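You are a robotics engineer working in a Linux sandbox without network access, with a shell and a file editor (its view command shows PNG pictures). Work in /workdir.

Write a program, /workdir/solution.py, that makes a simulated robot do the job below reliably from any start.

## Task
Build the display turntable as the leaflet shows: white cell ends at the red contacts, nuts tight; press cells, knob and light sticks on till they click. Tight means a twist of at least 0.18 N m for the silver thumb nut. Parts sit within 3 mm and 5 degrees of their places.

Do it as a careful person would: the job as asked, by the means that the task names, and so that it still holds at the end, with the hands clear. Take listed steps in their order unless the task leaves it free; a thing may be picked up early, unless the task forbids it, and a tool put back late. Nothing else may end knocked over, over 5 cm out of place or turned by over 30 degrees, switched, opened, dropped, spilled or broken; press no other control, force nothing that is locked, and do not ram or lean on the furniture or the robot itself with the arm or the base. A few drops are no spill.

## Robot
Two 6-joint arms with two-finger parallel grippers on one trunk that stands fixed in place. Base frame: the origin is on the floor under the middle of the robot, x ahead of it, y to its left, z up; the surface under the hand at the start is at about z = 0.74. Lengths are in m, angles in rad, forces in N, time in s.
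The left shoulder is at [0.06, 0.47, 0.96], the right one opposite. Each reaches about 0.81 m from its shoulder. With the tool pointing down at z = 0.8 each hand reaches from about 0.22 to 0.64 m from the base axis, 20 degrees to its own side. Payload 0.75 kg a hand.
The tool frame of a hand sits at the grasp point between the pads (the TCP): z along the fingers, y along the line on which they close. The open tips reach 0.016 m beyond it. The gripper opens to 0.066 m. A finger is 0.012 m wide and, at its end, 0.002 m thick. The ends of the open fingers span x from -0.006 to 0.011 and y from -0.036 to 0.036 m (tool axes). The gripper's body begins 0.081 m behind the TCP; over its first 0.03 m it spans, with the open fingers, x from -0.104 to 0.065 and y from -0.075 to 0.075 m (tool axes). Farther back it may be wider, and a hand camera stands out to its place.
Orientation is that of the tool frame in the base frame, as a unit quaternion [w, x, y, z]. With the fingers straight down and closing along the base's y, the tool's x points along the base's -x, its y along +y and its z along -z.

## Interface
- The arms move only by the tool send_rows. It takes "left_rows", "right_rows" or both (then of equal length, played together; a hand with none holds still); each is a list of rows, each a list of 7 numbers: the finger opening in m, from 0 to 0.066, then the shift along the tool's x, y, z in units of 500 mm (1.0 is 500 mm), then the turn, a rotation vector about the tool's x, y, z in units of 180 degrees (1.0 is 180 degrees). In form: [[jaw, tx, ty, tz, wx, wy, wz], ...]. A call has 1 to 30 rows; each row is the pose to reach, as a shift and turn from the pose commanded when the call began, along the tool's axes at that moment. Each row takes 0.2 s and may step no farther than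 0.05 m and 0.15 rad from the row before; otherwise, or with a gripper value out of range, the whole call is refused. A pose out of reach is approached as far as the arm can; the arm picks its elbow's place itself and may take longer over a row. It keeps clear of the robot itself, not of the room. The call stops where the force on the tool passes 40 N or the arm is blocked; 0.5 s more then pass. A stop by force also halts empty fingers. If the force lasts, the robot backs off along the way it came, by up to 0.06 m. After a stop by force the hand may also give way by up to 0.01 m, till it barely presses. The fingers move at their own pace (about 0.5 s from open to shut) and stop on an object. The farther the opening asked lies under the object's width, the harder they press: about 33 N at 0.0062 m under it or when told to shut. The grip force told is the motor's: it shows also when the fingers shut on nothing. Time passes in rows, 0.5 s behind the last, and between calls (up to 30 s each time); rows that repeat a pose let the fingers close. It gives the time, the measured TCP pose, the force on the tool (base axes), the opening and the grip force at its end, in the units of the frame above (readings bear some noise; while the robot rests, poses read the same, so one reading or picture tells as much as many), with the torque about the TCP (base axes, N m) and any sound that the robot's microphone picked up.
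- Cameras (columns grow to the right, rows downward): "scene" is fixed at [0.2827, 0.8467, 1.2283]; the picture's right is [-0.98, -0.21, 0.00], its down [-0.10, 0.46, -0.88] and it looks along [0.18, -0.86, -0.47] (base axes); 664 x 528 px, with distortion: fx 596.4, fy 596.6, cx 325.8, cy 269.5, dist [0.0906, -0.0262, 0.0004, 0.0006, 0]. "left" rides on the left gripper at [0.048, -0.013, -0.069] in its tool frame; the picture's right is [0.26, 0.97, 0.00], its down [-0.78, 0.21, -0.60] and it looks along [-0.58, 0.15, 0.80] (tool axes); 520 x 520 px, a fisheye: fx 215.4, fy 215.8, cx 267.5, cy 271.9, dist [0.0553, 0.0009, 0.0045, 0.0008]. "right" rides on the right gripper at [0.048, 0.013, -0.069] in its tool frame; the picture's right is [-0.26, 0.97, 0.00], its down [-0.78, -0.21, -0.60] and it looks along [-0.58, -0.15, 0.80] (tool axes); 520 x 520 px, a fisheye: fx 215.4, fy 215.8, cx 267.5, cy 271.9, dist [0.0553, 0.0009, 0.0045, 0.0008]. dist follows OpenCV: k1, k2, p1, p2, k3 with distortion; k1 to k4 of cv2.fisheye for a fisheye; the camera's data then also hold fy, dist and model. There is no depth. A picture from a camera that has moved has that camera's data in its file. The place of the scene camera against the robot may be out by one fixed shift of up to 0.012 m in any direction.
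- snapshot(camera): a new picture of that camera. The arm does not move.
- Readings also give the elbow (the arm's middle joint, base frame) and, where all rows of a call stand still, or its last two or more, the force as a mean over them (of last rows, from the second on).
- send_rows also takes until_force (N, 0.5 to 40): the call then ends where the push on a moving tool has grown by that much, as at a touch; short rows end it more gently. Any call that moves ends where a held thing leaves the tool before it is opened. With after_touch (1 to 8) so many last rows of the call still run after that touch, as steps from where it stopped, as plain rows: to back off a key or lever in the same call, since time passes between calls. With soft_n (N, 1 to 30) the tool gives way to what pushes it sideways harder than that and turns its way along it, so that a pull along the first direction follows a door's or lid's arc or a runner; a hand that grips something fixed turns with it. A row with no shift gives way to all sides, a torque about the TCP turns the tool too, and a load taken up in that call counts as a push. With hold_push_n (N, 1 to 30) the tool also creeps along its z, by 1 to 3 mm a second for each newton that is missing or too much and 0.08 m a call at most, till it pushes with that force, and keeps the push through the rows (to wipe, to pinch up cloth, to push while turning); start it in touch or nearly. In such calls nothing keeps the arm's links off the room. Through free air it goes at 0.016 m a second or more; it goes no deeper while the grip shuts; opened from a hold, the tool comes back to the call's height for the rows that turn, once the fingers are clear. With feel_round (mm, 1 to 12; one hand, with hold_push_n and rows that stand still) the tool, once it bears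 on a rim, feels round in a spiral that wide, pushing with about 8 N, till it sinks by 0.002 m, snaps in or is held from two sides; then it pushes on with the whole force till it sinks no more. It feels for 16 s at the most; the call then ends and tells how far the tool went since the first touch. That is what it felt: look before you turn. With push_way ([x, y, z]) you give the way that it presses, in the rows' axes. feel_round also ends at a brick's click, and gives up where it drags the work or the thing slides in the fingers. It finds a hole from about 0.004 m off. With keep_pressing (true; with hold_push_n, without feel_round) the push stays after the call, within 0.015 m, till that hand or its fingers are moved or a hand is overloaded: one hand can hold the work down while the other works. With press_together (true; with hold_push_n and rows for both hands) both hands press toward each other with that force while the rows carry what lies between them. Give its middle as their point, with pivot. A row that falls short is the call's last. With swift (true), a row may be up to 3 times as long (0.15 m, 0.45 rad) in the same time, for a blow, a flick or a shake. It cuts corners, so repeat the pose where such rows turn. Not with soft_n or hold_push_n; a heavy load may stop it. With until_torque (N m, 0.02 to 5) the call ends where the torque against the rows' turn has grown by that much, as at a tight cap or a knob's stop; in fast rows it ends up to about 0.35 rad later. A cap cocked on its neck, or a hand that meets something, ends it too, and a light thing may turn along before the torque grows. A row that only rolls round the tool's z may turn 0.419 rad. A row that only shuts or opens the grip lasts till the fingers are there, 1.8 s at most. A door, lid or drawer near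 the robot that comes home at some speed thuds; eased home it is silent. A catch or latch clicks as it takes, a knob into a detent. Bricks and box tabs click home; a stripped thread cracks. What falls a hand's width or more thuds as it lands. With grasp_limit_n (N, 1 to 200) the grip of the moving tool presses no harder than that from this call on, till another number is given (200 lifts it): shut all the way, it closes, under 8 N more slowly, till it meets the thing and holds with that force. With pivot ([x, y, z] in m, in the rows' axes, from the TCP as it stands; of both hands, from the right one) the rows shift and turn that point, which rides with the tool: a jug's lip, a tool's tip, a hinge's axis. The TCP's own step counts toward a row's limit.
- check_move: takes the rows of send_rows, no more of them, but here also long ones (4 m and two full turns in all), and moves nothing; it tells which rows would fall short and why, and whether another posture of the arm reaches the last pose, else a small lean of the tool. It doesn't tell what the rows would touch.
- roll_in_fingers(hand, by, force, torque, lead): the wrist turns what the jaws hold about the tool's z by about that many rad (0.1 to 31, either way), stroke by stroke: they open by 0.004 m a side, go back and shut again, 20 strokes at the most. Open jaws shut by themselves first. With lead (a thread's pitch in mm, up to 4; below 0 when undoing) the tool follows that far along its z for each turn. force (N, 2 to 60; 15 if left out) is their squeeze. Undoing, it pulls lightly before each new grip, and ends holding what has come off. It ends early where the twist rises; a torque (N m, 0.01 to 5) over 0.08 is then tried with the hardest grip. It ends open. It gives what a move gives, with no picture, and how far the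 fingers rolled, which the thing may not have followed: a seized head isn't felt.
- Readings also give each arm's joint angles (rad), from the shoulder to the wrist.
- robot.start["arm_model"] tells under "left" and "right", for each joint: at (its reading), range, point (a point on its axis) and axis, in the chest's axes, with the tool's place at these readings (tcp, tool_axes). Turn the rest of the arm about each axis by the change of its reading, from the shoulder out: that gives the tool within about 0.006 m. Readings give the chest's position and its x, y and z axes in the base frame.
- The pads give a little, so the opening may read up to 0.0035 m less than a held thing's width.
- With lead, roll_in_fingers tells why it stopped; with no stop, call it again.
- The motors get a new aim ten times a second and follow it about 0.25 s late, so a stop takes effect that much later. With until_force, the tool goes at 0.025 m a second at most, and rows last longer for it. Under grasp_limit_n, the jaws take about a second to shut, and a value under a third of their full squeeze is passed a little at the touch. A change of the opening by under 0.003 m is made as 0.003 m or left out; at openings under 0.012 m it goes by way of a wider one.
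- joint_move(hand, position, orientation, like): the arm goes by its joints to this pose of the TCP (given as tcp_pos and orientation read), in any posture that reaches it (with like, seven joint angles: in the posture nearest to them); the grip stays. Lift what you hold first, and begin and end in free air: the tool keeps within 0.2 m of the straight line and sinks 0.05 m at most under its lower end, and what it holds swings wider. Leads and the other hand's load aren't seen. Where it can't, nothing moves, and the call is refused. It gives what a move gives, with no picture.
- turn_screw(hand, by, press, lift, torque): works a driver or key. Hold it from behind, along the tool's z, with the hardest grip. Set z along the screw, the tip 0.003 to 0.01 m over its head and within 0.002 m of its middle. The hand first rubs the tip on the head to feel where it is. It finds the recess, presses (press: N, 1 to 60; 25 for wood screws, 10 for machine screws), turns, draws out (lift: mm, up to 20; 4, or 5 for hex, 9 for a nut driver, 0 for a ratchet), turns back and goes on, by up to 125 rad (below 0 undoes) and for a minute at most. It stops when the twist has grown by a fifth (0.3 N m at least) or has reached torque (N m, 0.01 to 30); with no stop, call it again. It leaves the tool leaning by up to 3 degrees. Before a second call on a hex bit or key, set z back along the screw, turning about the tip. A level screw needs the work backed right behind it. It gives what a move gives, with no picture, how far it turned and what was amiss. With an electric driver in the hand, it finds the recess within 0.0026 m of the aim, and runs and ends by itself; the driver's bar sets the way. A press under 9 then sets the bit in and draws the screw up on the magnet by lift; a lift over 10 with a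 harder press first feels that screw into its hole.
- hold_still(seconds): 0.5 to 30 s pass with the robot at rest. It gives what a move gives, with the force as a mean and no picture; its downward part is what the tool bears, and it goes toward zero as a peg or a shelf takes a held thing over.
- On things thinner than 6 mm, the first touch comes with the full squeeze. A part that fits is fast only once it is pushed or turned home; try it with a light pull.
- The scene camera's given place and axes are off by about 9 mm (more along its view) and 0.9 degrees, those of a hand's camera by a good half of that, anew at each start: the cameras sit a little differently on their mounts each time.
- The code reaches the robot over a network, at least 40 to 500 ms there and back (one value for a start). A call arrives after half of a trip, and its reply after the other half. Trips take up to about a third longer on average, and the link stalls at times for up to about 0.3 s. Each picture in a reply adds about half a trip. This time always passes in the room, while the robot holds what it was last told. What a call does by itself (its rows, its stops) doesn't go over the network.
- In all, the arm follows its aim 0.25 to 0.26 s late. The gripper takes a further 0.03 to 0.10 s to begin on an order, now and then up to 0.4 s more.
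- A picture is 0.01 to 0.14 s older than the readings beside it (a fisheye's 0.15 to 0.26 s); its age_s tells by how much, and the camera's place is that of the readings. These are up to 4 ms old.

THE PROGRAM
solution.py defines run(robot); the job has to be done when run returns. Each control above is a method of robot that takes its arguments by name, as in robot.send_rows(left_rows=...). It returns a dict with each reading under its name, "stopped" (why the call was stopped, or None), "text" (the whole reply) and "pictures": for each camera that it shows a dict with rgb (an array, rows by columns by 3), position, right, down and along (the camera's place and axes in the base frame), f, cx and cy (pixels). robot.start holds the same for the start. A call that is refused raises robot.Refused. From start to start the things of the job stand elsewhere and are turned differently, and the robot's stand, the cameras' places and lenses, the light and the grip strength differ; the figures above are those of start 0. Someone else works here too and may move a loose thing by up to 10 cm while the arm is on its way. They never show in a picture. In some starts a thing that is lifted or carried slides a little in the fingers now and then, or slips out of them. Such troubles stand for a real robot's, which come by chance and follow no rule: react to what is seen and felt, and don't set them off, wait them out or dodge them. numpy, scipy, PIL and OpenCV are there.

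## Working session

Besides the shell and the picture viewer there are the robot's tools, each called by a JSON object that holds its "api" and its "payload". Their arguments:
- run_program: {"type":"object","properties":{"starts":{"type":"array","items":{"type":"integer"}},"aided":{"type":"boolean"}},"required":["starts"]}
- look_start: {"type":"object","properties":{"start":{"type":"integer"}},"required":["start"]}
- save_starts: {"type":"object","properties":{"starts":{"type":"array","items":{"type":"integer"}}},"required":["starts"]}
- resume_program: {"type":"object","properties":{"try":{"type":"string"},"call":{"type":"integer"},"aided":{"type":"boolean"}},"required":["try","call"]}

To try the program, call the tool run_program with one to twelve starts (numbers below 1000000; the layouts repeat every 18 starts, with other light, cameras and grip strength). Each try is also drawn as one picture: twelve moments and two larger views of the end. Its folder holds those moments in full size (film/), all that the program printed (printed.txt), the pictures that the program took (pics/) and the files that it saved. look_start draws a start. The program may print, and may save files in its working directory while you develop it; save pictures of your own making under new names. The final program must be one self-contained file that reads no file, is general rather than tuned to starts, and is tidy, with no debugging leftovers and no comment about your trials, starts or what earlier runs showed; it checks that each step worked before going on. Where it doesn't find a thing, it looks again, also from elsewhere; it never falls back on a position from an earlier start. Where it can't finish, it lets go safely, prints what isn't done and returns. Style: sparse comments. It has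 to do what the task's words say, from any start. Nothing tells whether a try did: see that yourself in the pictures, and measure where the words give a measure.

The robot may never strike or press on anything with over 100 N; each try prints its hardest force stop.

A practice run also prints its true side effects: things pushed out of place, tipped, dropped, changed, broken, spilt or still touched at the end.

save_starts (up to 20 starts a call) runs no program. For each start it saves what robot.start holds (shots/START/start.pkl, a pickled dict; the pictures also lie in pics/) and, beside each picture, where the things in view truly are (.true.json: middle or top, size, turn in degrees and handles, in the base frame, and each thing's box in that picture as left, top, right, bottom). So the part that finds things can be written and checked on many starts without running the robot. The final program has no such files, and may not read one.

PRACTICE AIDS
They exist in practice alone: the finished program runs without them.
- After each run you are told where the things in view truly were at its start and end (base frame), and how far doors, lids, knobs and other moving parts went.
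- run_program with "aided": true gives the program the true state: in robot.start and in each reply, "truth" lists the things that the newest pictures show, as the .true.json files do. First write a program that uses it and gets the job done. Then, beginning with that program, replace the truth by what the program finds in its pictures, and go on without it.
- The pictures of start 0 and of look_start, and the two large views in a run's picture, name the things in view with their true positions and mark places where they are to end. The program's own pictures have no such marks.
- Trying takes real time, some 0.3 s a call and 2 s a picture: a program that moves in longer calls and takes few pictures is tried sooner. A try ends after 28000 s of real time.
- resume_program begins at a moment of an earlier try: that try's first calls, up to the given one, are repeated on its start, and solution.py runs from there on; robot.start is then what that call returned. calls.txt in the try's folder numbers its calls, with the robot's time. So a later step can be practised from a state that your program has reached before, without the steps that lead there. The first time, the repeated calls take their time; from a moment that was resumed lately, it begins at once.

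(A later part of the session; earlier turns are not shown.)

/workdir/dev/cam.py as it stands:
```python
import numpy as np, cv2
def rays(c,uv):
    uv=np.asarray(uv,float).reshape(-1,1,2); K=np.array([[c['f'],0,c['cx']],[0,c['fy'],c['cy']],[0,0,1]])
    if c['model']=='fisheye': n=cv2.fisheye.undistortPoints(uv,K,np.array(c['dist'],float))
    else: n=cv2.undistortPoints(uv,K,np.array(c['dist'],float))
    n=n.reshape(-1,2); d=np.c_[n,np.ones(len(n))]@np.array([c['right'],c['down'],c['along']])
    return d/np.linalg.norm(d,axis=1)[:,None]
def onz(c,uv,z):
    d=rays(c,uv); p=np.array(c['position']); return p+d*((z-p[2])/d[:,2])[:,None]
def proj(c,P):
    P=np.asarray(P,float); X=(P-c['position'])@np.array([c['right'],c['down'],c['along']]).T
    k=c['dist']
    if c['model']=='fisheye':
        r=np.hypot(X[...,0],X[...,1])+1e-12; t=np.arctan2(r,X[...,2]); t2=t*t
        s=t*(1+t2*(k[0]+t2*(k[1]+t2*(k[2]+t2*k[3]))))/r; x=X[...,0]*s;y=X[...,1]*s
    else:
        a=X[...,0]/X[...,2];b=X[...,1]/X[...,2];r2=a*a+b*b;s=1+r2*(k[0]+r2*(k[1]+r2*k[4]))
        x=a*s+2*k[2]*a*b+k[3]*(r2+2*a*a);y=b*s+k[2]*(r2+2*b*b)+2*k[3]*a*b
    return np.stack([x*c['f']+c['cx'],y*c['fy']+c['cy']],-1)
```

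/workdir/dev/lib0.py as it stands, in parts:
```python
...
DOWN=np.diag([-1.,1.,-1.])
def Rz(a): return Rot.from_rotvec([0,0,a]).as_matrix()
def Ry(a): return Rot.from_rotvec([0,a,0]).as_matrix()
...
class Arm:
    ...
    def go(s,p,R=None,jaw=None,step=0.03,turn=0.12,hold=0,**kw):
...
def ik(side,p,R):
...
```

```bash
cd /workdir; cat dev/lib0.py > solution.py; cat >> solution.py <<'E'
def run(robot):
    L=Arm(robot,'left'); R=Arm(robot,'right')
    s14=robot.start['left_tcp_pos'][1]>0.3
    if s14: A,B,side=L,R,'left'; br=np.array([0.654,-0.044,0.74]); u=np.array([-0.06,1,0]); B.go([0.3,-0.35,1.05])
    else: A,B,side=R,L,'right'; br=np.array([0.69,-0.29,0.74]); u=np.array([-0.01,1,0]); B.go([0.3,0.35,1.05])
    u/=np.linalg.norm(u); back=np.array([u[1],-u[0],0]); v=back*0.455+np.array([0,0,0.89]); n=np.cross(v,u); n*=-np.sign(n[0])
    log=[]
    sg=1 if side=='left' else -1
    campos=np.array([0.048,-0.013*sg,-0.069]); along=np.array([-0.58,0.15*sg,0.8])
    cols=[0.36,0.28,0.2,0.12,0.05] if s14 else [0.05,0.12,0.2]
    k=0
    for b in [0.225,0.14,0.075]:
      for a in (cols if k%2==0 else cols[::-1]):
        P=br+a*u+b*v
        best=None
        for az in np.arange(-0.9,0.91,0.1):
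          for pitch in np.arange(0.2,1.3,0.1):
            Rt=Rz(az)@Ry(-pitch)@DOWN
            for d in [0.125,0.135,0.15,0.17,0.2]:
                c=P-Rt@along*d; p=c-Rt@campos
                q=ik(side,p,Rt)
                if q is None or q[3]<0.45 or abs(q[5])<0.25: continue
                pts=p+np.array([[0,.04,.016],[0,-.04,.016],[-.104,.075,-.081],[-.104,-.075,-.081],[-.13,0,-.12]])@Rt.T
                if ((pts-P)@n).min()<0.025 or pts[:,2].min()<0.83: continue
                sc=d/abs((Rt@along)@n)
                if best is None or sc<best[0]: best=(sc,p,Rt)
        if best is None: print('none',a,b); continue
        o=A.go(best[1],best[2],hold=1); print(a,b,best[0],best[1],A.p,o['stopped'])
        o=robot.snapshot(camera=side); o['ab']=(a,b); o['frame']=(br,u,v); log.append(o)
      k+=1
    pickle.dump(log,open('log.pkl','wb'))
E
```

```text
(no output)
```

{"api": "run_program", "payload": {"starts": [14,11]}}

```text
start 14: the program ran to its end; ended at 37 s after 31 calls; force stops 0; side effects: none; picture: runs/004_start14/film.png
truly, at the start (base frame, m): turntable base middle [0.452, 0.127, 0.77], turned -114.0 degrees; gear motor middle [0.385, -0.15, 0.757], turned 0.0 degrees; green gear middle [0.46, -0.072, 0.754], turned -90.0 degrees; blue gear middle [0.385, -0.072, 0.754], turned -90.0 degrees; orange gear middle [0.543, -0.072, 0.768], turned -90.0 degrees; plywood deck middle [0.477, 0.414, 0.763], turned -91.0 degrees; red wheel middle [0.314, 0.508, 0.751], turned -91.0 degrees; red wheel middle [0.313, 0.448, 0.751], turned -91.0 degrees; red wheel middle [0.311, 0.388, 0.751], turned -91.0 degrees; red wheel middle [0.31, 0.328, 0.751], turned -91.0 degrees; round platter middle [0.547, -0.215, 0.767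], turned -13.0 degrees; green backdrop middle [0.595, 0.412, 0.794], turned -91.0 degrees; round cell middle [0.304, -0.105, 0.757], turned -90.0 degrees; round cell middle [0.304, -0.205, 0.757], turned -90.0 degrees; silver thumb nut middle [0.359, 0.507, 0.752], turned -91.0 degrees; silver thumb nut middle [0.358, 0.447, 0.752], turned -91.0 degrees
truly, at the end (base frame, m): turntable base middle [0.452, 0.127, 0.77], turned -114.0 degrees; gear motor middle [0.385, -0.15, 0.757], turned 0.0 degrees; green gear middle [0.46, -0.072, 0.754], turned -90.0 degrees; blue gear middle [0.385, -0.072, 0.754], turned -90.0 degrees; orange gear middle [0.543, -0.072, 0.768], turned -90.0 degrees; plywood deck middle [0.477, 0.414, 0.763], turned -91.0 degrees; red wheel middle [0.314, 0.508, 0.751], turned -91.0 degrees; red wheel middle [0.313, 0.448, 0.751], turned -91.0 degrees; red wheel middle [0.311, 0.388, 0.751], turned -91.0 degrees; red wheel middle [0.31, 0.328, 0.751], turned -91.0 degrees; round platter middle [0.547, -0.215, 0.767], turned -13.0 degrees; green backdrop middle [0.595, 0.412, 0.794], turned -91.0 degrees; round cell middle [0.304, -0.105, 0.757], turned -90.0 degrees; round cell middle [0.304, -0.205, 0.757], turned -90.0 degrees; silver thumb nut middle [0.359, 0.507, 0.752], turned -91.0 degrees; silver thumb nut middle [0.358, 0.447, 0.752], turned -91.0 degrees
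0.36 0.225 0.13521617913421977 [0.68884411 0.31879273 0.95994913] [0.6859 0.3164 0.9584] None
0.28 0.225 0.13634035306921902 [0.69190381 0.23911009 0.95532942] [0.6919 0.241  0.9535] None
0.2 0.225 0.14288123746644932 [0.6946471  0.1594592  0.94568567] [0.6942 0.1592 0.943 ] None
0.12 0.225 0.16602119527126452 [0.68658084 0.09799401 0.94780515] [0.6903 0.0993 0.9494] None
0.05 0.225 0.2071517184453427 [0.67121963 0.03312972 0.93387182] [0.6738 0.0344 0.9364] None
0.05 0.14 0.16875349973401357 [0.65045819 0.01961985 0.86575236] [0.6529 0.0233 0.8631] None
0.12 0.14 0.14288123746644932 [0.66083291 0.07728647 0.87003567] [0.6614 0.0802 0.8488] None
0.2 0.14 0.13521617913421977 [0.6598213  0.15676362 0.88429913] [0.6593 0.1575 0.8636] None
0.28 0.14 0.12602577131378523 [0.66617784 0.2335625  0.88361214] [0.6652 0.2329 0.8674] None
0.36 0.14 0.12602577131378523 [0.66138646 0.31341888 0.88361214] [0.6622 0.3116 0.8706] None
0.36 0.075 0.15649259069697016 [0.61814778 0.30789757 0.84898529] [0.6198 0.3082 0.8427] None
0.28 0.075 0.15649259069697016 [0.62293917 0.22804118 0.84898529] [0.6221 0.2267 0.8477] None
0.2 0.075 0.17053374952549613 [0.60250383 0.1525048  0.84875652] [0.6022 0.1529 0.8352] None
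0.12 0.075 0.1727636407094149 [0.60773284 0.08737005 0.84875652] [0.6101 0.0894 0.8478] None
0.05 0.075 0.20284557063517183 [0.57632941 0.01265094 0.84345985] [0.5782 0.0127 0.8425] None

start 11: the program ran to its end; ended at 19 s after 19 calls; force stops 0; side effects: none; picture: runs/004_start11/film.png
truly, at the start (base frame, m): turntable base middle [0.406, -0.069, 0.77], turned 144.0 degrees; gear motor middle [0.39, -0.346, 0.757], turned -1.0 degrees; green gear middle [0.466, -0.269, 0.754], turned -91.0 degrees; blue gear middle [0.391, -0.268, 0.754], turned -91.0 degrees; orange gear middle [0.549, -0.27, 0.768], turned -91.0 degrees; plywood deck middle [0.455, 0.215, 0.763], turned -90.0 degrees; red wheel middle [0.29, 0.305, 0.751], turned -90.0 degrees; red wheel middle [0.29, 0.245, 0.751], turned -90.0 degrees; red wheel middle [0.29, 0.185, 0.751], turned -90.0 degrees; red wheel middle [0.29, 0.125, 0.751], turned -90.0 degrees; round platter middle [0.567, -0.488, 0.764], turned -9.0 degrees; green backdrop middle [0.573, 0.215, 0.794], turned -90.0 degrees; round cell middle [0.31, -0.3, 0.757], turned -91.0 degrees; round cell middle [0.308, -0.4, 0.757], turned -91.0 degrees; silver thumb nut middle [0.335, 0.305, 0.752], turned -90.0 degrees; silver thumb nut middle [0.335, 0.245, 0.752], turned -90.0 degrees
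truly, at the end (base frame, m): turntable base middle [0.406, -0.069, 0.77], turned 144.0 degrees; gear motor middle [0.39, -0.346, 0.757], turned -1.0 degrees; green gear middle [0.466, -0.269, 0.754], turned -91.0 degrees; blue gear middle [0.391, -0.268, 0.754], turned -91.0 degrees; orange gear middle [0.549, -0.27, 0.768], turned -91.0 degrees; plywood deck middle [0.455, 0.215, 0.763], turned -90.0 degrees; red wheel middle [0.29, 0.305, 0.751], turned -90.0 degrees; red wheel middle [0.29, 0.245, 0.751], turned -90.0 degrees; red wheel middle [0.29, 0.185, 0.751], turned -90.0 degrees; red wheel middle [0.29, 0.125, 0.751], turned -90.0 degrees; round platter middle [0.567, -0.488, 0.764], turned -9.0 degrees; green backdrop middle [0.573, 0.215, 0.794], turned -90.0 degrees; round cell middle [0.31, -0.3, 0.757], turned -91.0 degrees; round cell middle [0.308, -0.4, 0.757], turned -91.0 degrees; silver thumb nut middle [0.335, 0.305, 0.752], turned -90.0 degrees; silver thumb nut middle [0.335, 0.245, 0.752], turned -90.0 degrees
0.05 0.225 0.1431351456580502 [ 0.74230424 -0.23666555  0.94568567] [ 0.7393 -0.2312  0.9407] None
0.12 0.225 0.16016765690966206 [ 0.72745338 -0.178748    0.94780515] [ 0.727  -0.1775  0.9437] None
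0.2 0.225 0.18738125953975748 [ 0.72724085 -0.09857029  0.92862632] [ 0.7266 -0.0977  0.9235] None
0.2 0.14 0.16016765690966206 [ 0.68798035 -0.09913873  0.87215515] [ 0.69   -0.0998  0.8685] None
0.12 0.14 0.1389258493892583 [ 0.70372008 -0.17185912  0.87490905] [ 0.7003 -0.1677  0.8535] None
0.05 0.14 0.1352439379538111 [ 0.70737089 -0.24125745  0.88429913] [ 0.7066 -0.2376  0.8805] None
0.05 0.075 0.17053151656277765 [ 0.64989233 -0.24185304  0.84875652] [ 0.6465 -0.242   0.8317] None
0.12 0.075 0.17053151656277765 [ 0.64919237 -0.17185654  0.84875652] [ 0.6465 -0.1706  0.8463] None
0.2 0.075 0.2003613895612016 [ 0.61750187 -0.09353084  0.85400908] [ 0.6147 -0.0909  0.8521] None
```

```bash
cd /workdir; python3 - <<'E'
import sys; sys.path.insert(0,'/workdir/dev')
from cam import *; import pickle
from PIL import Image
def rect(o,side,hw=0.06,res=0.00022):
    c=o['pictures'][side]; br,u,v=o['frame']; a,b=o['ab']
    g=np.arange(-hw,hw,res); A,B=np.meshgrid(a-g,b-g)
    uv=proj(c,br+A[...,None]*u+B[...,None]*v).astype('f4')
    im=cv2.remap(c['rgb'],uv[...,0],uv[...,1],cv2.INTER_CUBIC).astype(float)
    im=im/np.percentile(im,90,axis=(0,1))*235
    return np.clip(im,0,255).astype('u1')
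l=pickle.load(open('runs/004_start14/log.pkl','rb')); r=pickle.load(open('runs/004_start11/log.pkl','rb'))
Image.fromarray(np.vstack([np.hstack([rect(l[i],'left') for i in (0,1,2)]),np.hstack([rect(r[1],'right'),rect(r[0],'right'),rect(l[9],'left')])])).save('dev/leaf1.png')
Image.fromarray(np.vstack([np.hstack([rect(l[8],'left'),rect(l[7],'left'),rect(r[4],'right')]),np.hstack([rect(r[5],'right'),rect(l[10],'left'),rect(r[6],'right')])])).save('dev/leaf2.png')
E
```

```text
(no output)
```

View /workdir/dev/leaf1.png

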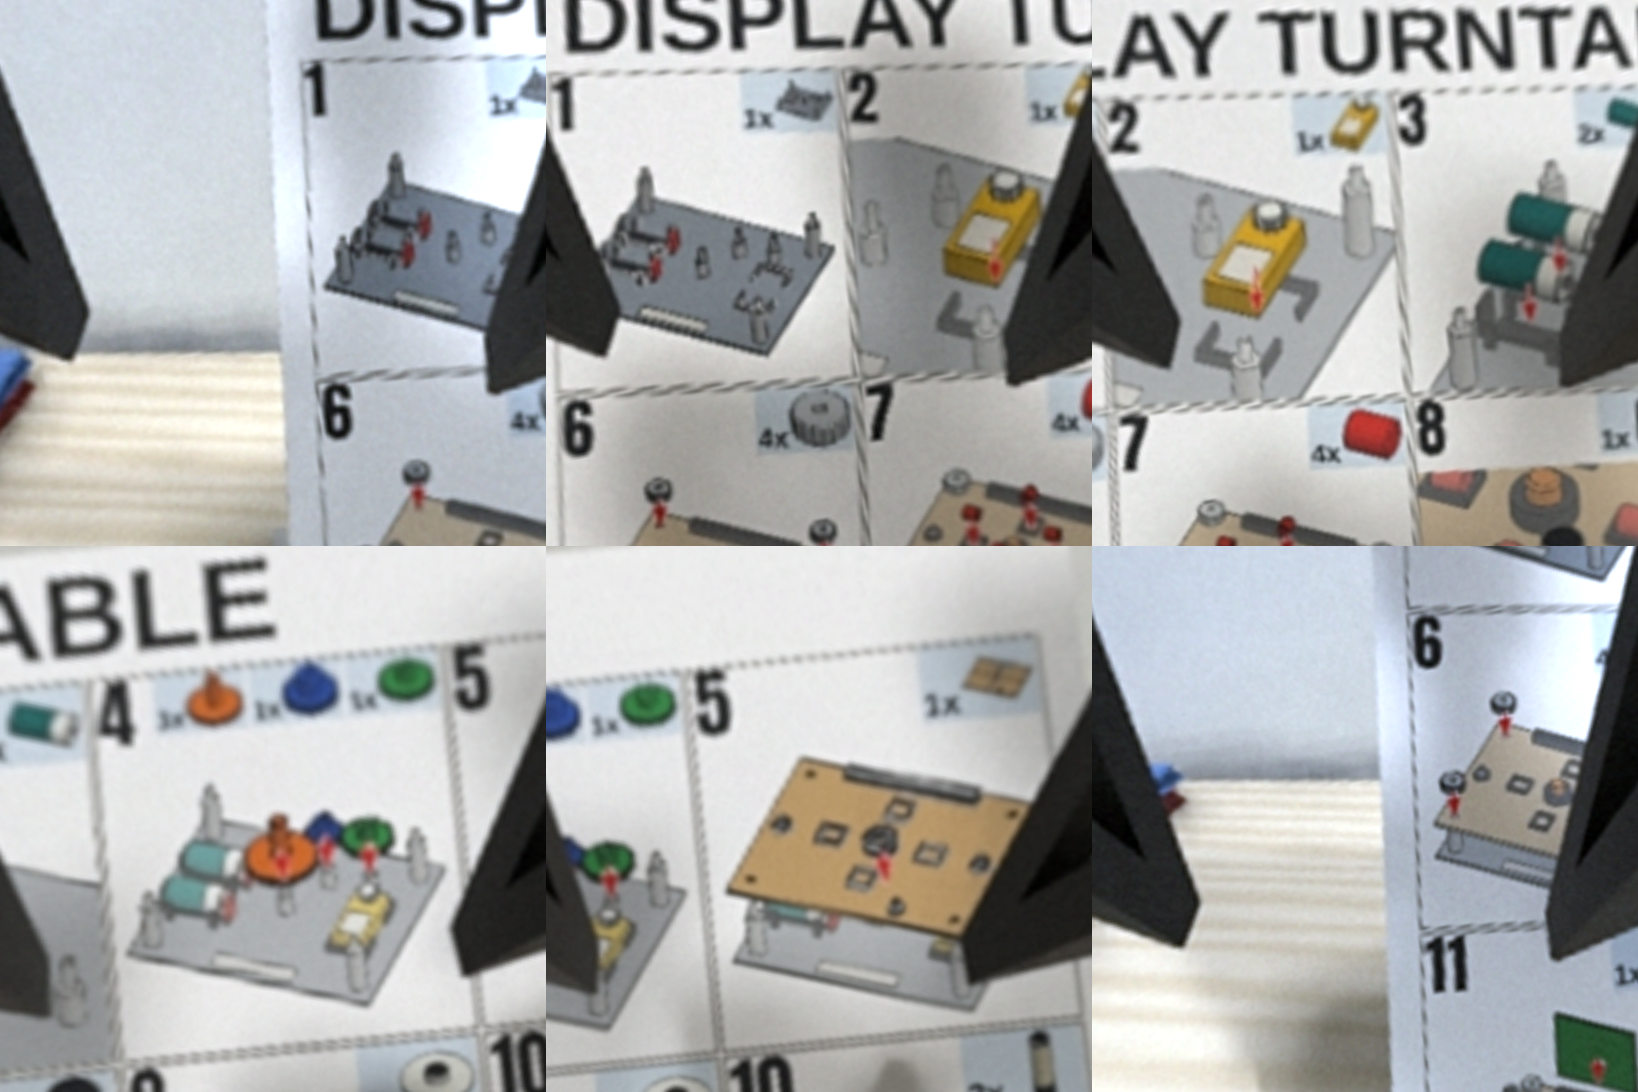

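View /workdir/dev/leaf2.png

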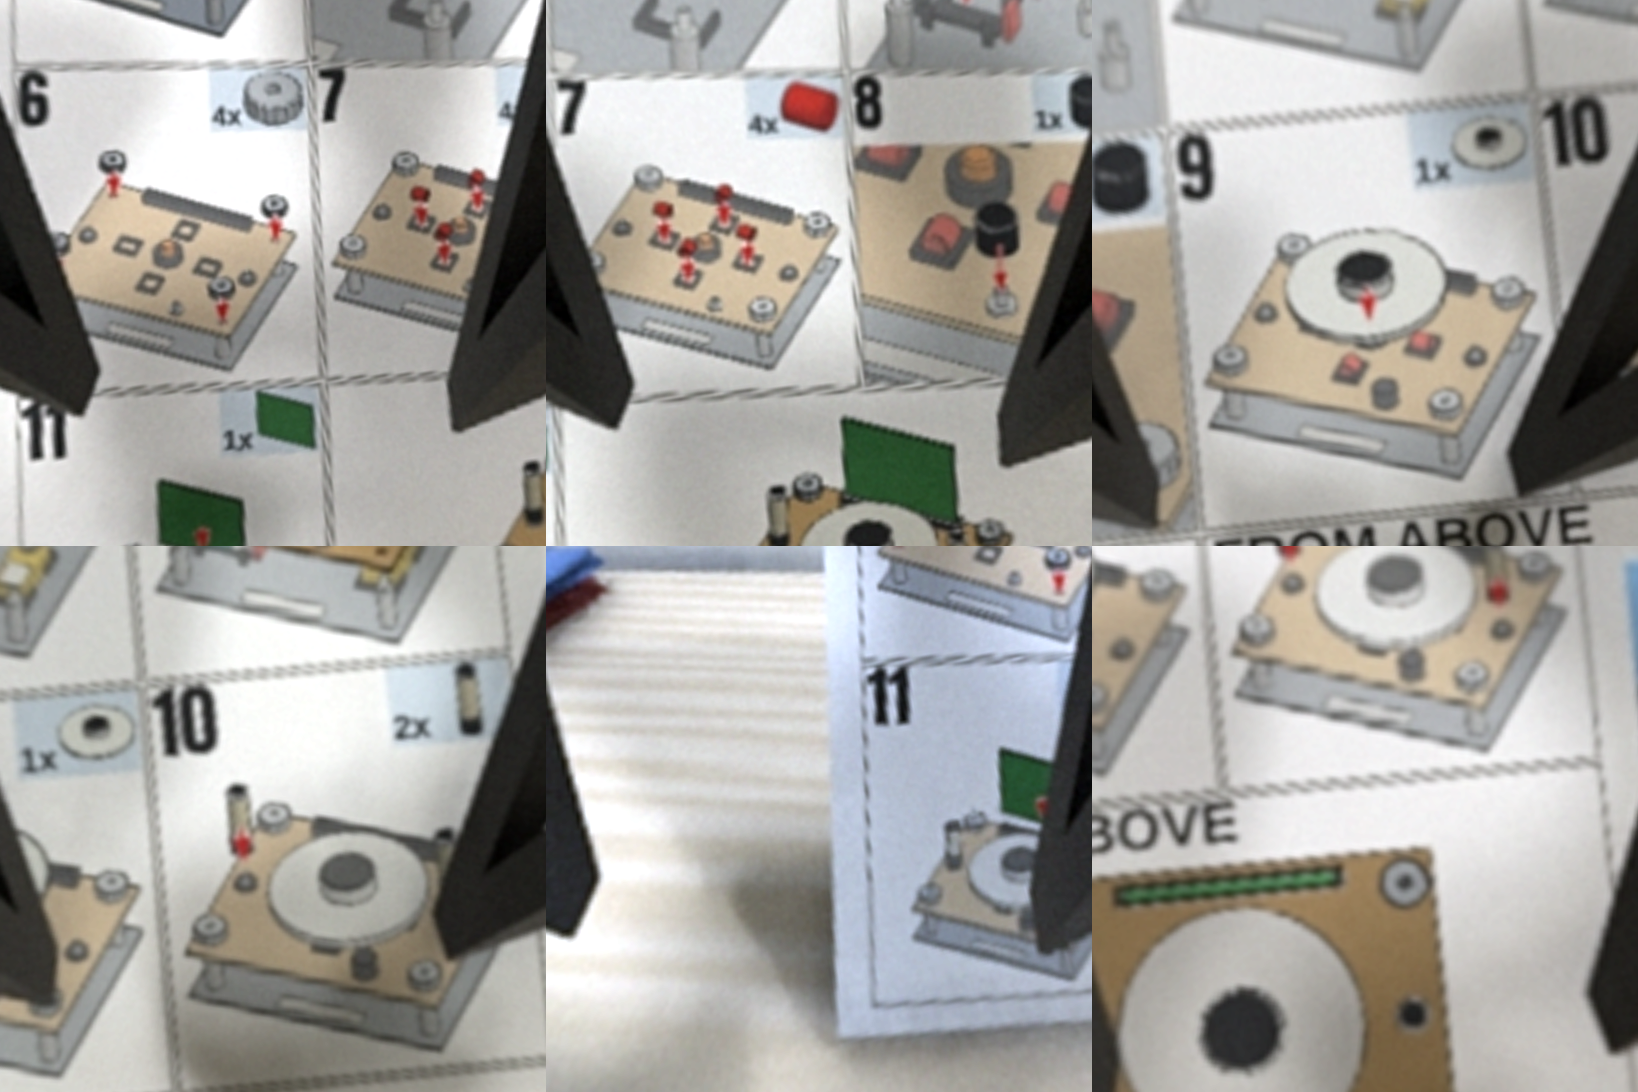

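```bash
cd /workdir
cat dev/lib0.py > solution.py; cat >> solution.py <<'E'
def run(robot):
    L=Arm(robot,'left'); R=Arm(robot,'right'); log=[]
    def view(A,name,P,clear,az,pitch):
        sg=1 if A.side=='left' else -1
        P=np.array(P,float); a0=np.arctan2(P[1]-0.47*sg,P[0]-0.06)
        Rt=Rz(a0+az)@Ry(-pitch)@DOWN
        campos=np.array([0.048,-0.013*sg,-0.069]); along=np.array([-0.58,0.15*sg,0.8])
        for d in np.arange(0.09,0.3,0.005):
            p=P-Rt@(along*d+campos)
            pts=p+np.array([[0,.04,.016],[0,-.04,.016],[-.104,.075,-.081],[-.104,-.075,-.081],[.065,0,-.06]])@Rt.T
            if pts[:,2].min()>clear: break
        q=ik(A.side,p,Rt)
        if q is None or q[3]<0.4: print('skip',name,az,pitch); return
        if np.linalg.norm(p-A.cp)>0.1: A.go([*A.cp[:2],max(A.cp[2],0.88)]); A.go([*p[:2],max(p[2],0.88)],Rt,step=0.045,turn=0.14)
        A.go(p+[0,0,0.025],Rt,turn=0.14); 
        o=A.go(p+[0,0,max(0,(A.cp-A.p)[2])],Rt,hold=1)
        o=robot.snapshot(camera=A.side); o['name']=name; o['side']=A.side; log.append(o); print(len(log)-1,name,az,pitch,round(d,3),(A.p-p).round(4),o['stopped'])
    R.go([0.3,-0.35,1.0])
    B=np.array([0.452,0.127,0.75]); Rb=Rz(np.radians(-114))
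    for az,pitch in [(0,-0.4),(0,0.0),(1.2,0),(-1.2,0),(0,0.5)]: view(L,'base',B,0.83,az,pitch)
    for loc in [(-0.065,0,0.01),(0.055,0,0)]:
        for az,pitch in [(0,-0.3),(1.3,0),(-1.0,0),(0,0.5)]: view(L,'base',B+Rb@loc,0.812,az,pitch)
    for az,pitch in [(0,-0.5),(1.3,0),(-1.3,0),(0,0.3)]: view(L,'deck',[0.477,0.414,0.76],0.80 if az==0 else 0.86,az,pitch)
    for az,pitch in [(0,-0.5),(0,0.5),(1.3,0.2)]: view(L,'nut',[0.338,0.418,0.755],0.78,az,pitch)
    for az,pitch in [(0,0.0),(0,0.5)]: view(L,'stick',[0.595,0.51,0.79],0.83,az,pitch)
    L.go([0.35,0.4,1.0],DOWN)
    for name,P,cl in [('motor',[0.385,-0.15,0.76],0.79),('gears',[0.43,-0.072,0.755],0.785),('orange',[0.543,-0.072,0.765],0.81),('cell',[0.304,-0.205,0.757],0.79),('platter',[0.547,-0.215,0.767],0.8),('knob',[0.44,-0.25,0.755],0.79)]:
        for az,pitch in [(0,-0.45),(0,0.55),(-1.3,0.3)]: view(R,name,P,cl,az,pitch)
    pickle.dump(log,open('log.pkl','wb'))
E
```

```text
(no output)
```

{"api": "run_program", "payload": {"starts": [14], "aided": true}}

```text
start 14: the program ran to its end; ended at 231 s after 164 calls; force stops 0; side effects: none; picture: runs/005_start14/film.png
truly, at the start (base frame, m): turntable base middle [0.452, 0.127, 0.77], turned -114.0 degrees; gear motor middle [0.385, -0.15, 0.757], turned 0.0 degrees; green gear middle [0.46, -0.072, 0.754], turned -90.0 degrees; blue gear middle [0.385, -0.072, 0.754], turned -90.0 degrees; orange gear middle [0.543, -0.072, 0.768], turned -90.0 degrees; plywood deck middle [0.477, 0.414, 0.763], turned -91.0 degrees; red wheel middle [0.314, 0.508, 0.751], turned -91.0 degrees; red wheel middle [0.313, 0.448, 0.751], turned -91.0 degrees; red wheel middle [0.311, 0.388, 0.751], turned -91.0 degrees; red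 wheel middle [0.31, 0.328, 0.751], turned -91.0 degrees; round platter middle [0.547, -0.215, 0.767], turned -13.0 degrees; green backdrop middle [0.595, 0.412, 0.794], turned -91.0 degrees; round cell middle [0.304, -0.105, 0.757], turned -90.0 degrees; round cell middle [0.304, -0.205, 0.757], turned -90.0 degrees; silver thumb nut middle [0.359, 0.507, 0.752], turned -91.0 degrees; silver thumb nut middle [0.358, 0.447, 0.752], turned -91.0 degrees
truly, at the end (base frame, m): turntable base middle [0.452, 0.127, 0.77], turned -114.0 degrees; gear motor middle [0.385, -0.15, 0.757], turned 0.0 degrees; green gear middle [0.46, -0.072, 0.754], turned -90.0 degrees; blue gear middle [0.385, -0.072, 0.754], turned -90.0 degrees; orange gear middle [0.543, -0.072, 0.768], turned -90.0 degrees; plywood deck middle [0.477, 0.414, 0.763], turned -91.0 degrees; red wheel middle [0.314, 0.508, 0.751], turned -91.0 degrees; red wheel middle [0.313, 0.448, 0.751], turned -91.0 degrees; red wheel middle [0.311, 0.388, 0.751], turned -91.0 degrees; red wheel middle [0.31, 0.328, 0.751], turned -91.0 degrees; round platter middle [0.547, -0.215, 0.767], turned -13.0 degrees; green backdrop middle [0.595, 0.412, 0.794], turned -91.0 degrees; round cell middle [0.304, -0.105, 0.757], turned -90.0 degrees; round cell middle [0.304, -0.205, 0.757], turned -90.0 degrees; silver thumb nut middle [0.359, 0.507, 0.752], turned -91.0 degrees; silver thumb nut middle [0.358, 0.447, 0.752], turned -91.0 degrees
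0 base 0 -0.4 0.185 [ 0.0047 -0.0011  0.004 ] None
1 base 0 0.0 0.21 [0.0049 0.0006 0.0105] None
2 base 1.2 0 0.21 [ 0.0057 -0.0001  0.0035] None
3 base -1.2 0 0.21 [ 0.0016 -0.003   0.0083] None
4 base 0 0.5 0.295 [ 0.0045 -0.0018  0.0042] None
5 base 0 -0.3 0.16 [ 0.0036 -0.0021  0.0034] None
6 base 1.3 0 0.175 [0.0035 0.0018 0.0095] None
7 base -1.0 0 0.175 [ 0.0016 -0.0041  0.0058] None
8 base 0 0.5 0.245 [0.0044 0.0009 0.0058] None
9 base 0 -0.3 0.17 [0.0052 0.0002 0.0042] None
10 base 1.3 0 0.185 [0.005  0.0015 0.0097] None
11 base -1.0 0 0.185 [ 0.0023 -0.003   0.0049] None
12 base 0 0.5 0.27 [0.0041 0.0002 0.0044] None
13 deck 0 -0.5 0.145 [ 0.0027 -0.0016  0.0038] None
14 deck 1.3 0 0.235 [ 0.0041 -0.0002  0.0136] None
15 deck -1.3 0 0.235 [ 0.0029 -0.0034  0.0112] None
16 deck 0 0.3 0.185 [ 0.0044 -0.0017  0.0051] None
17 nut 0 -0.5 0.13 [ 0.0036 -0.0004  0.0029] None
18 nut 0 0.5 0.185 [ 0.0129 -0.0031  0.0221] None
19 nut 1.3 0.2 0.15 [ 0.0094 -0.003   0.014 ] None
20 stick 0 0.0 0.16 [ 0.0125 -0.0043  0.0022] None
21 stick 0 0.5 0.22 [0.0125 0.0007 0.0092] None
22 motor 0 -0.45 0.135 [0.004  0.0035 0.0048] None
23 motor 0 0.55 0.205 [0.0028 0.0025 0.0329] None
24 motor -1.3 0.3 0.165 [0.0024 0.0032 0.0328] None
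skip gears 0 -0.45
25 gears 0 0.55 0.205 [0.0004 0.0045 0.0333] None
26 gears -1.3 0.3 0.165 [0.0012 0.0019 0.0325] None
skip orange 0 -0.45
27 orange 0 0.55 0.245 [0.0012 0.0031 0.0335] None
skip orange -1.3 0.3
28 cell 0 -0.45 0.135 [0.0029 0.0026 0.0327] None
29 cell 0 0.55 0.215 [0.0043 0.0023 0.0446] None
30 cell -1.3 0.3 0.17 [0.0007 0.0047 0.0468] None
skip platter 0 -0.45
31 platter 0 0.55 0.215 [0.0012 0.0036 0.0448] None
32 platter -1.3 0.3 0.17 [0.0019 0.004  0.0461] None
33 knob 0 -0.45 0.14 [0.0014 0.0071 0.0448] None
34 knob 0 0.55 0.22 [0.0022 0.0052 0.045 ] None
35 knob -1.3 0.3 0.175 [0.0012 0.0047 0.0474] None
```

```bash
cd /workdir; cat > dev/mont.py <<'E'
import numpy as np, cv2
from PIL import Image
def norm(im):
    im=im.astype(float); return np.clip((im/np.percentile(im,97))**0.75*235,0,255).astype('u1')
def mont(ims,path,cols=3,labels=None):
    ims=[np.ascontiguousarray(i) for i in ims]
    if labels is not None:
        for i,l in zip(ims,labels): cv2.putText(i,str(l),(4,16),0,0.55,(255,255,0),1,cv2.LINE_AA)
    while len(ims)%cols: ims.append(ims[0]*0)
    Image.fromarray(np.vstack([np.hstack(ims[i:i+cols]) for i in range(0,len(ims),cols)])).save(path)
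def crop(im,c,h,s):
    M=np.array([[s,0,-(c[0]-h)*s+(s-1)/2],[0,s,-(c[1]-h)*s+(s-1)/2]],float)
    return cv2.warpAffine(im,M,(int(2*h*s),int(2*h*s)),flags=cv2.INTER_CUBIC)
E
python3 - <<'E'
import sys; sys.path.insert(0,'/workdir/dev')
from mont import *; import pickle
l=pickle.load(open('runs/005_start14/log.pkl','rb'))
g=lambda i,h=140,s=2:crop(norm(l[i]['pictures'][l[i]['side']]['rgb']),(267,265),h,s)
ix=[0,5,6,7,9,10]
mont([g(i,160,1.75) for i in ix],'dev/m1.png',labels=ix)
E
```

```text
(no output)
```

View /workdir/dev/m1.png

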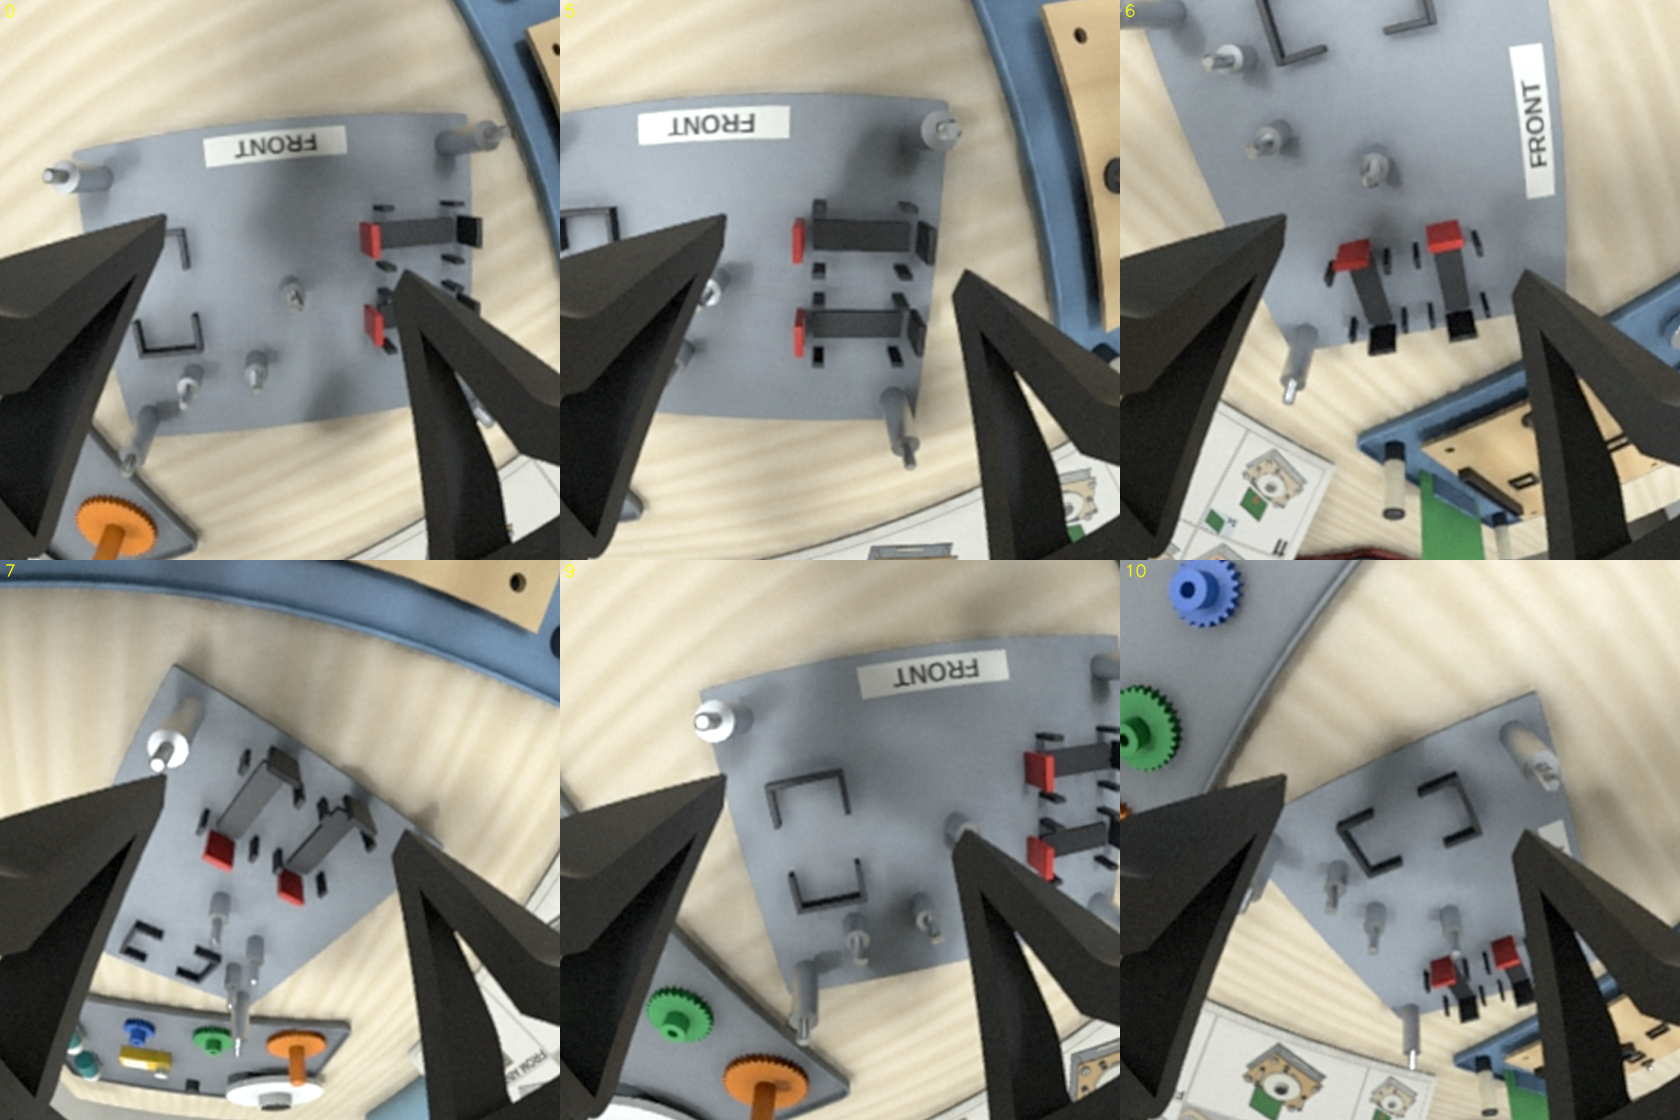

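```bash
cd /workdir; python3 - <<'E'
import sys; sys.path.insert(0,'/workdir/dev')
from mont import *; import pickle
l=pickle.load(open('runs/005_start14/log.pkl','rb'))
g=lambda i,h=140,s=2:crop(norm(l[i]['pictures'][l[i]['side']]['rgb']),(267,265),h,s)
ix=[13,14,16,17,19,20]
mont([g(i,140,1.9) for i in ix],'dev/m1.png',labels=ix)
ix=[22,24,26,27,28,30,32,33]
mont([g(i,70,3) for i in ix],'dev/m2.png',cols=4,labels=ix)
E
```

```text
(no output)
```

View /workdir/dev/m1.png

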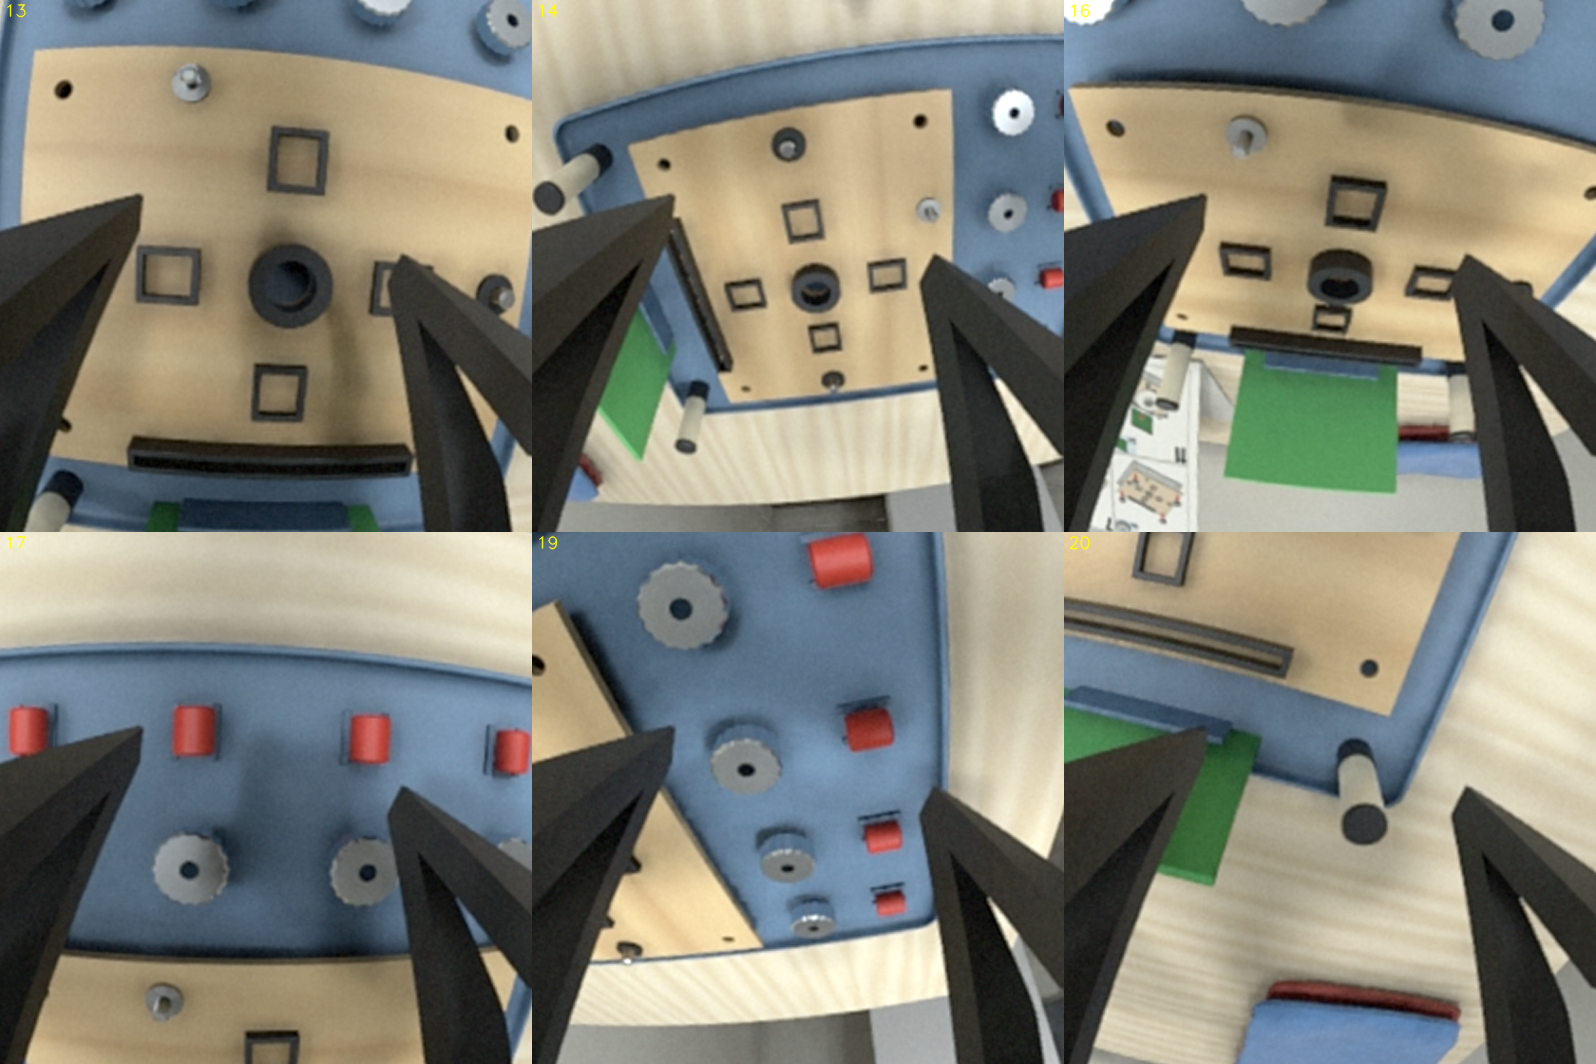

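View /workdir/dev/m2.png

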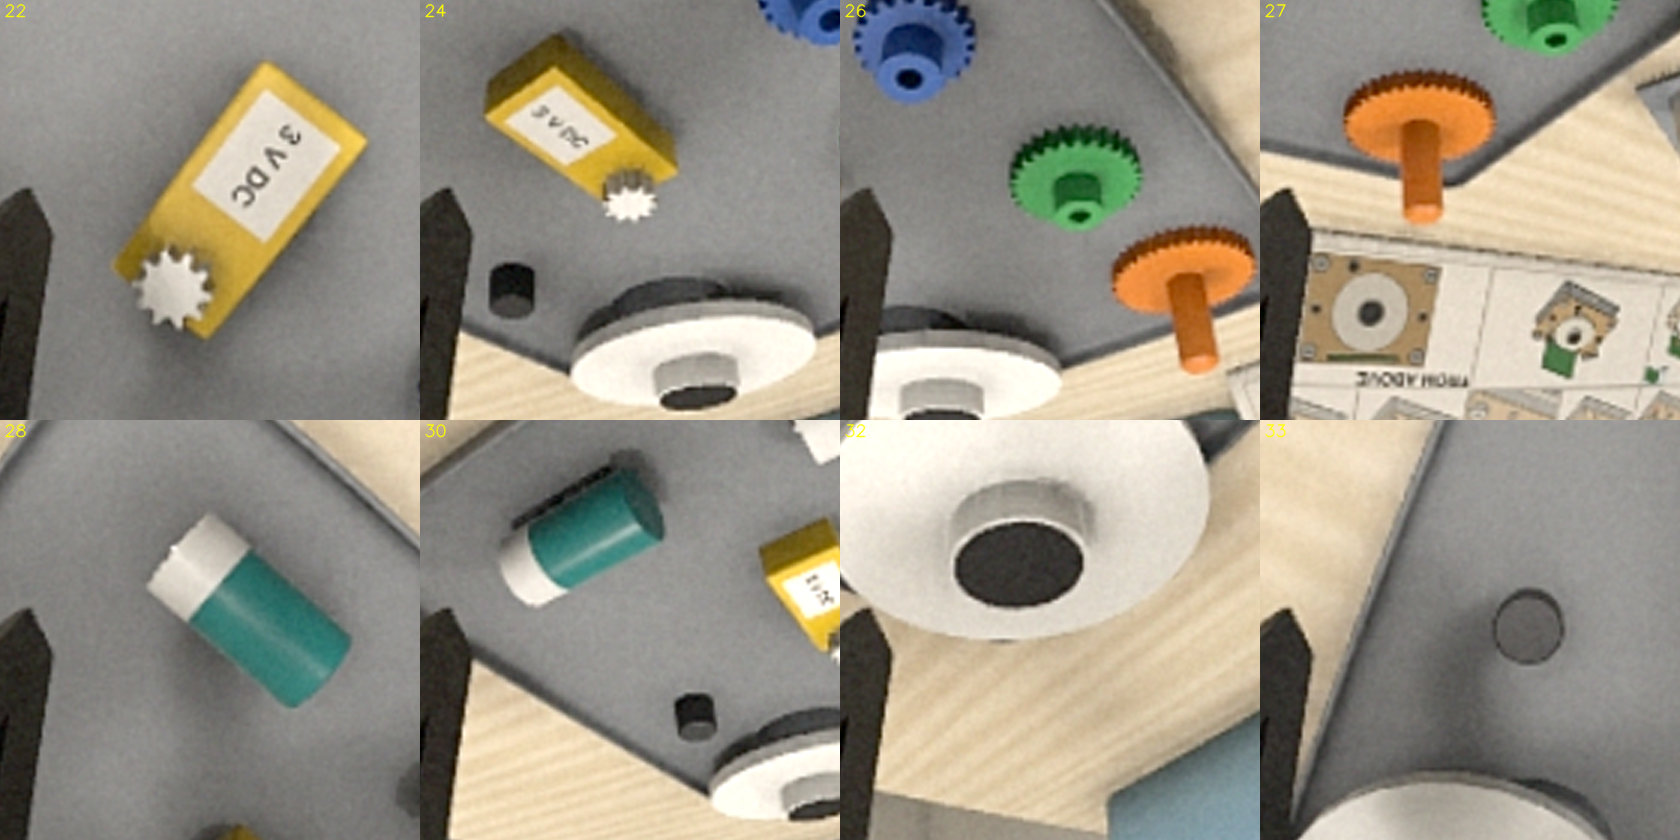

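```bash
cd /workdir
python3 - <<'E'
import sys; sys.path.insert(0,'/workdir/dev')
from mont import *; from cam import *; from lib0 import *; import pickle
from scipy.optimize import least_squares
l=pickle.load(open('runs/005_start14/log.pkl','rb'))
# rough pose from clicked plate corners / edge points, then top view
def fit(i,pts,P,T0):
    c=dict(l[i]['pictures']['left']); R0=np.array([c['right'],c['down'],c['along']]); p0=c['position'].copy()
    W=np.array(P)@T0[0].T+T0[1]
    def f(x):
        R=R0@Rot.from_rotvec(x[3:]).as_matrix(); c['right'],c['down'],c['along']=R; c['position']=p0+x[:3]
        return np.r_[(proj(c,W)-pts).ravel(),x[:3]/0.02,x[3:]/0.1]
    r=least_squares(f,np.zeros(6)); f(r.x); print(i,r.x.round(4),np.abs(r.fun).max()); return c
def top(c,T0,z,res=0.00025):
    X,Y=np.meshgrid(np.arange(-0.11,0.11,res),np.arange(0.09,-0.09,-res))
    uv=proj(c,np.stack([X,Y,X*0+z],-1)@T0[0].T+T0[1]).astype('f4')
    im=cv2.remap(norm(c['rgb']),uv[...,0],uv[...,1],cv2.INTER_CUBIC)
    for k in range(-100,101,20):
        u=int((k+110)*4); im[::4,u]=(255,0,255); cv2.putText(im,str(k),(u,12),0,0.4,(255,0,255))
        if abs(k)<90: v=int((90-k)*4); im[v,::4]=(255,0,255); cv2.putText(im,str(k),(0,v),0,0.4,(255,0,255))
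    return im
Tb=(Rz(np.radians(-114)),np.array([0.452,0.127,0.74]))
px=lambda p:np.array(p)/1.75+[107,105]
c=fit(0,px([(73,152),(466,115),(135,437),(54,175)]),[(.105,-.085,.003),(-.105,-.085,.003),(.105,.085,.003),(.09,-.07,.059)],Tb)
a=top(c,Tb,0.003)
Td=(Rz(np.radians(-91)),np.array([0.477,0.414,0.755]))
px=lambda p:(np.array(p)-[532,0])/1.9+[127,125]
c=fit(14,px([(630,145),(951,90),(732,403),(953,385)]),[(-.105,.085,.005),(-.105,-.085,.005),(.105,.085,.005),(.105,-.085,.005)],Td)
b=top(c,Td,0.005)
mont([a,b],'dev/m1.png',cols=2)
E
```

```text
0 [-0.0136 -0.0026  0.0033  0.0161  0.0195  0.0463] 1.8779828174515671
14 [-0.0104  0.2686 -0.4105 -3.0555 -0.0435  0.0877] 30.555427830375372
```

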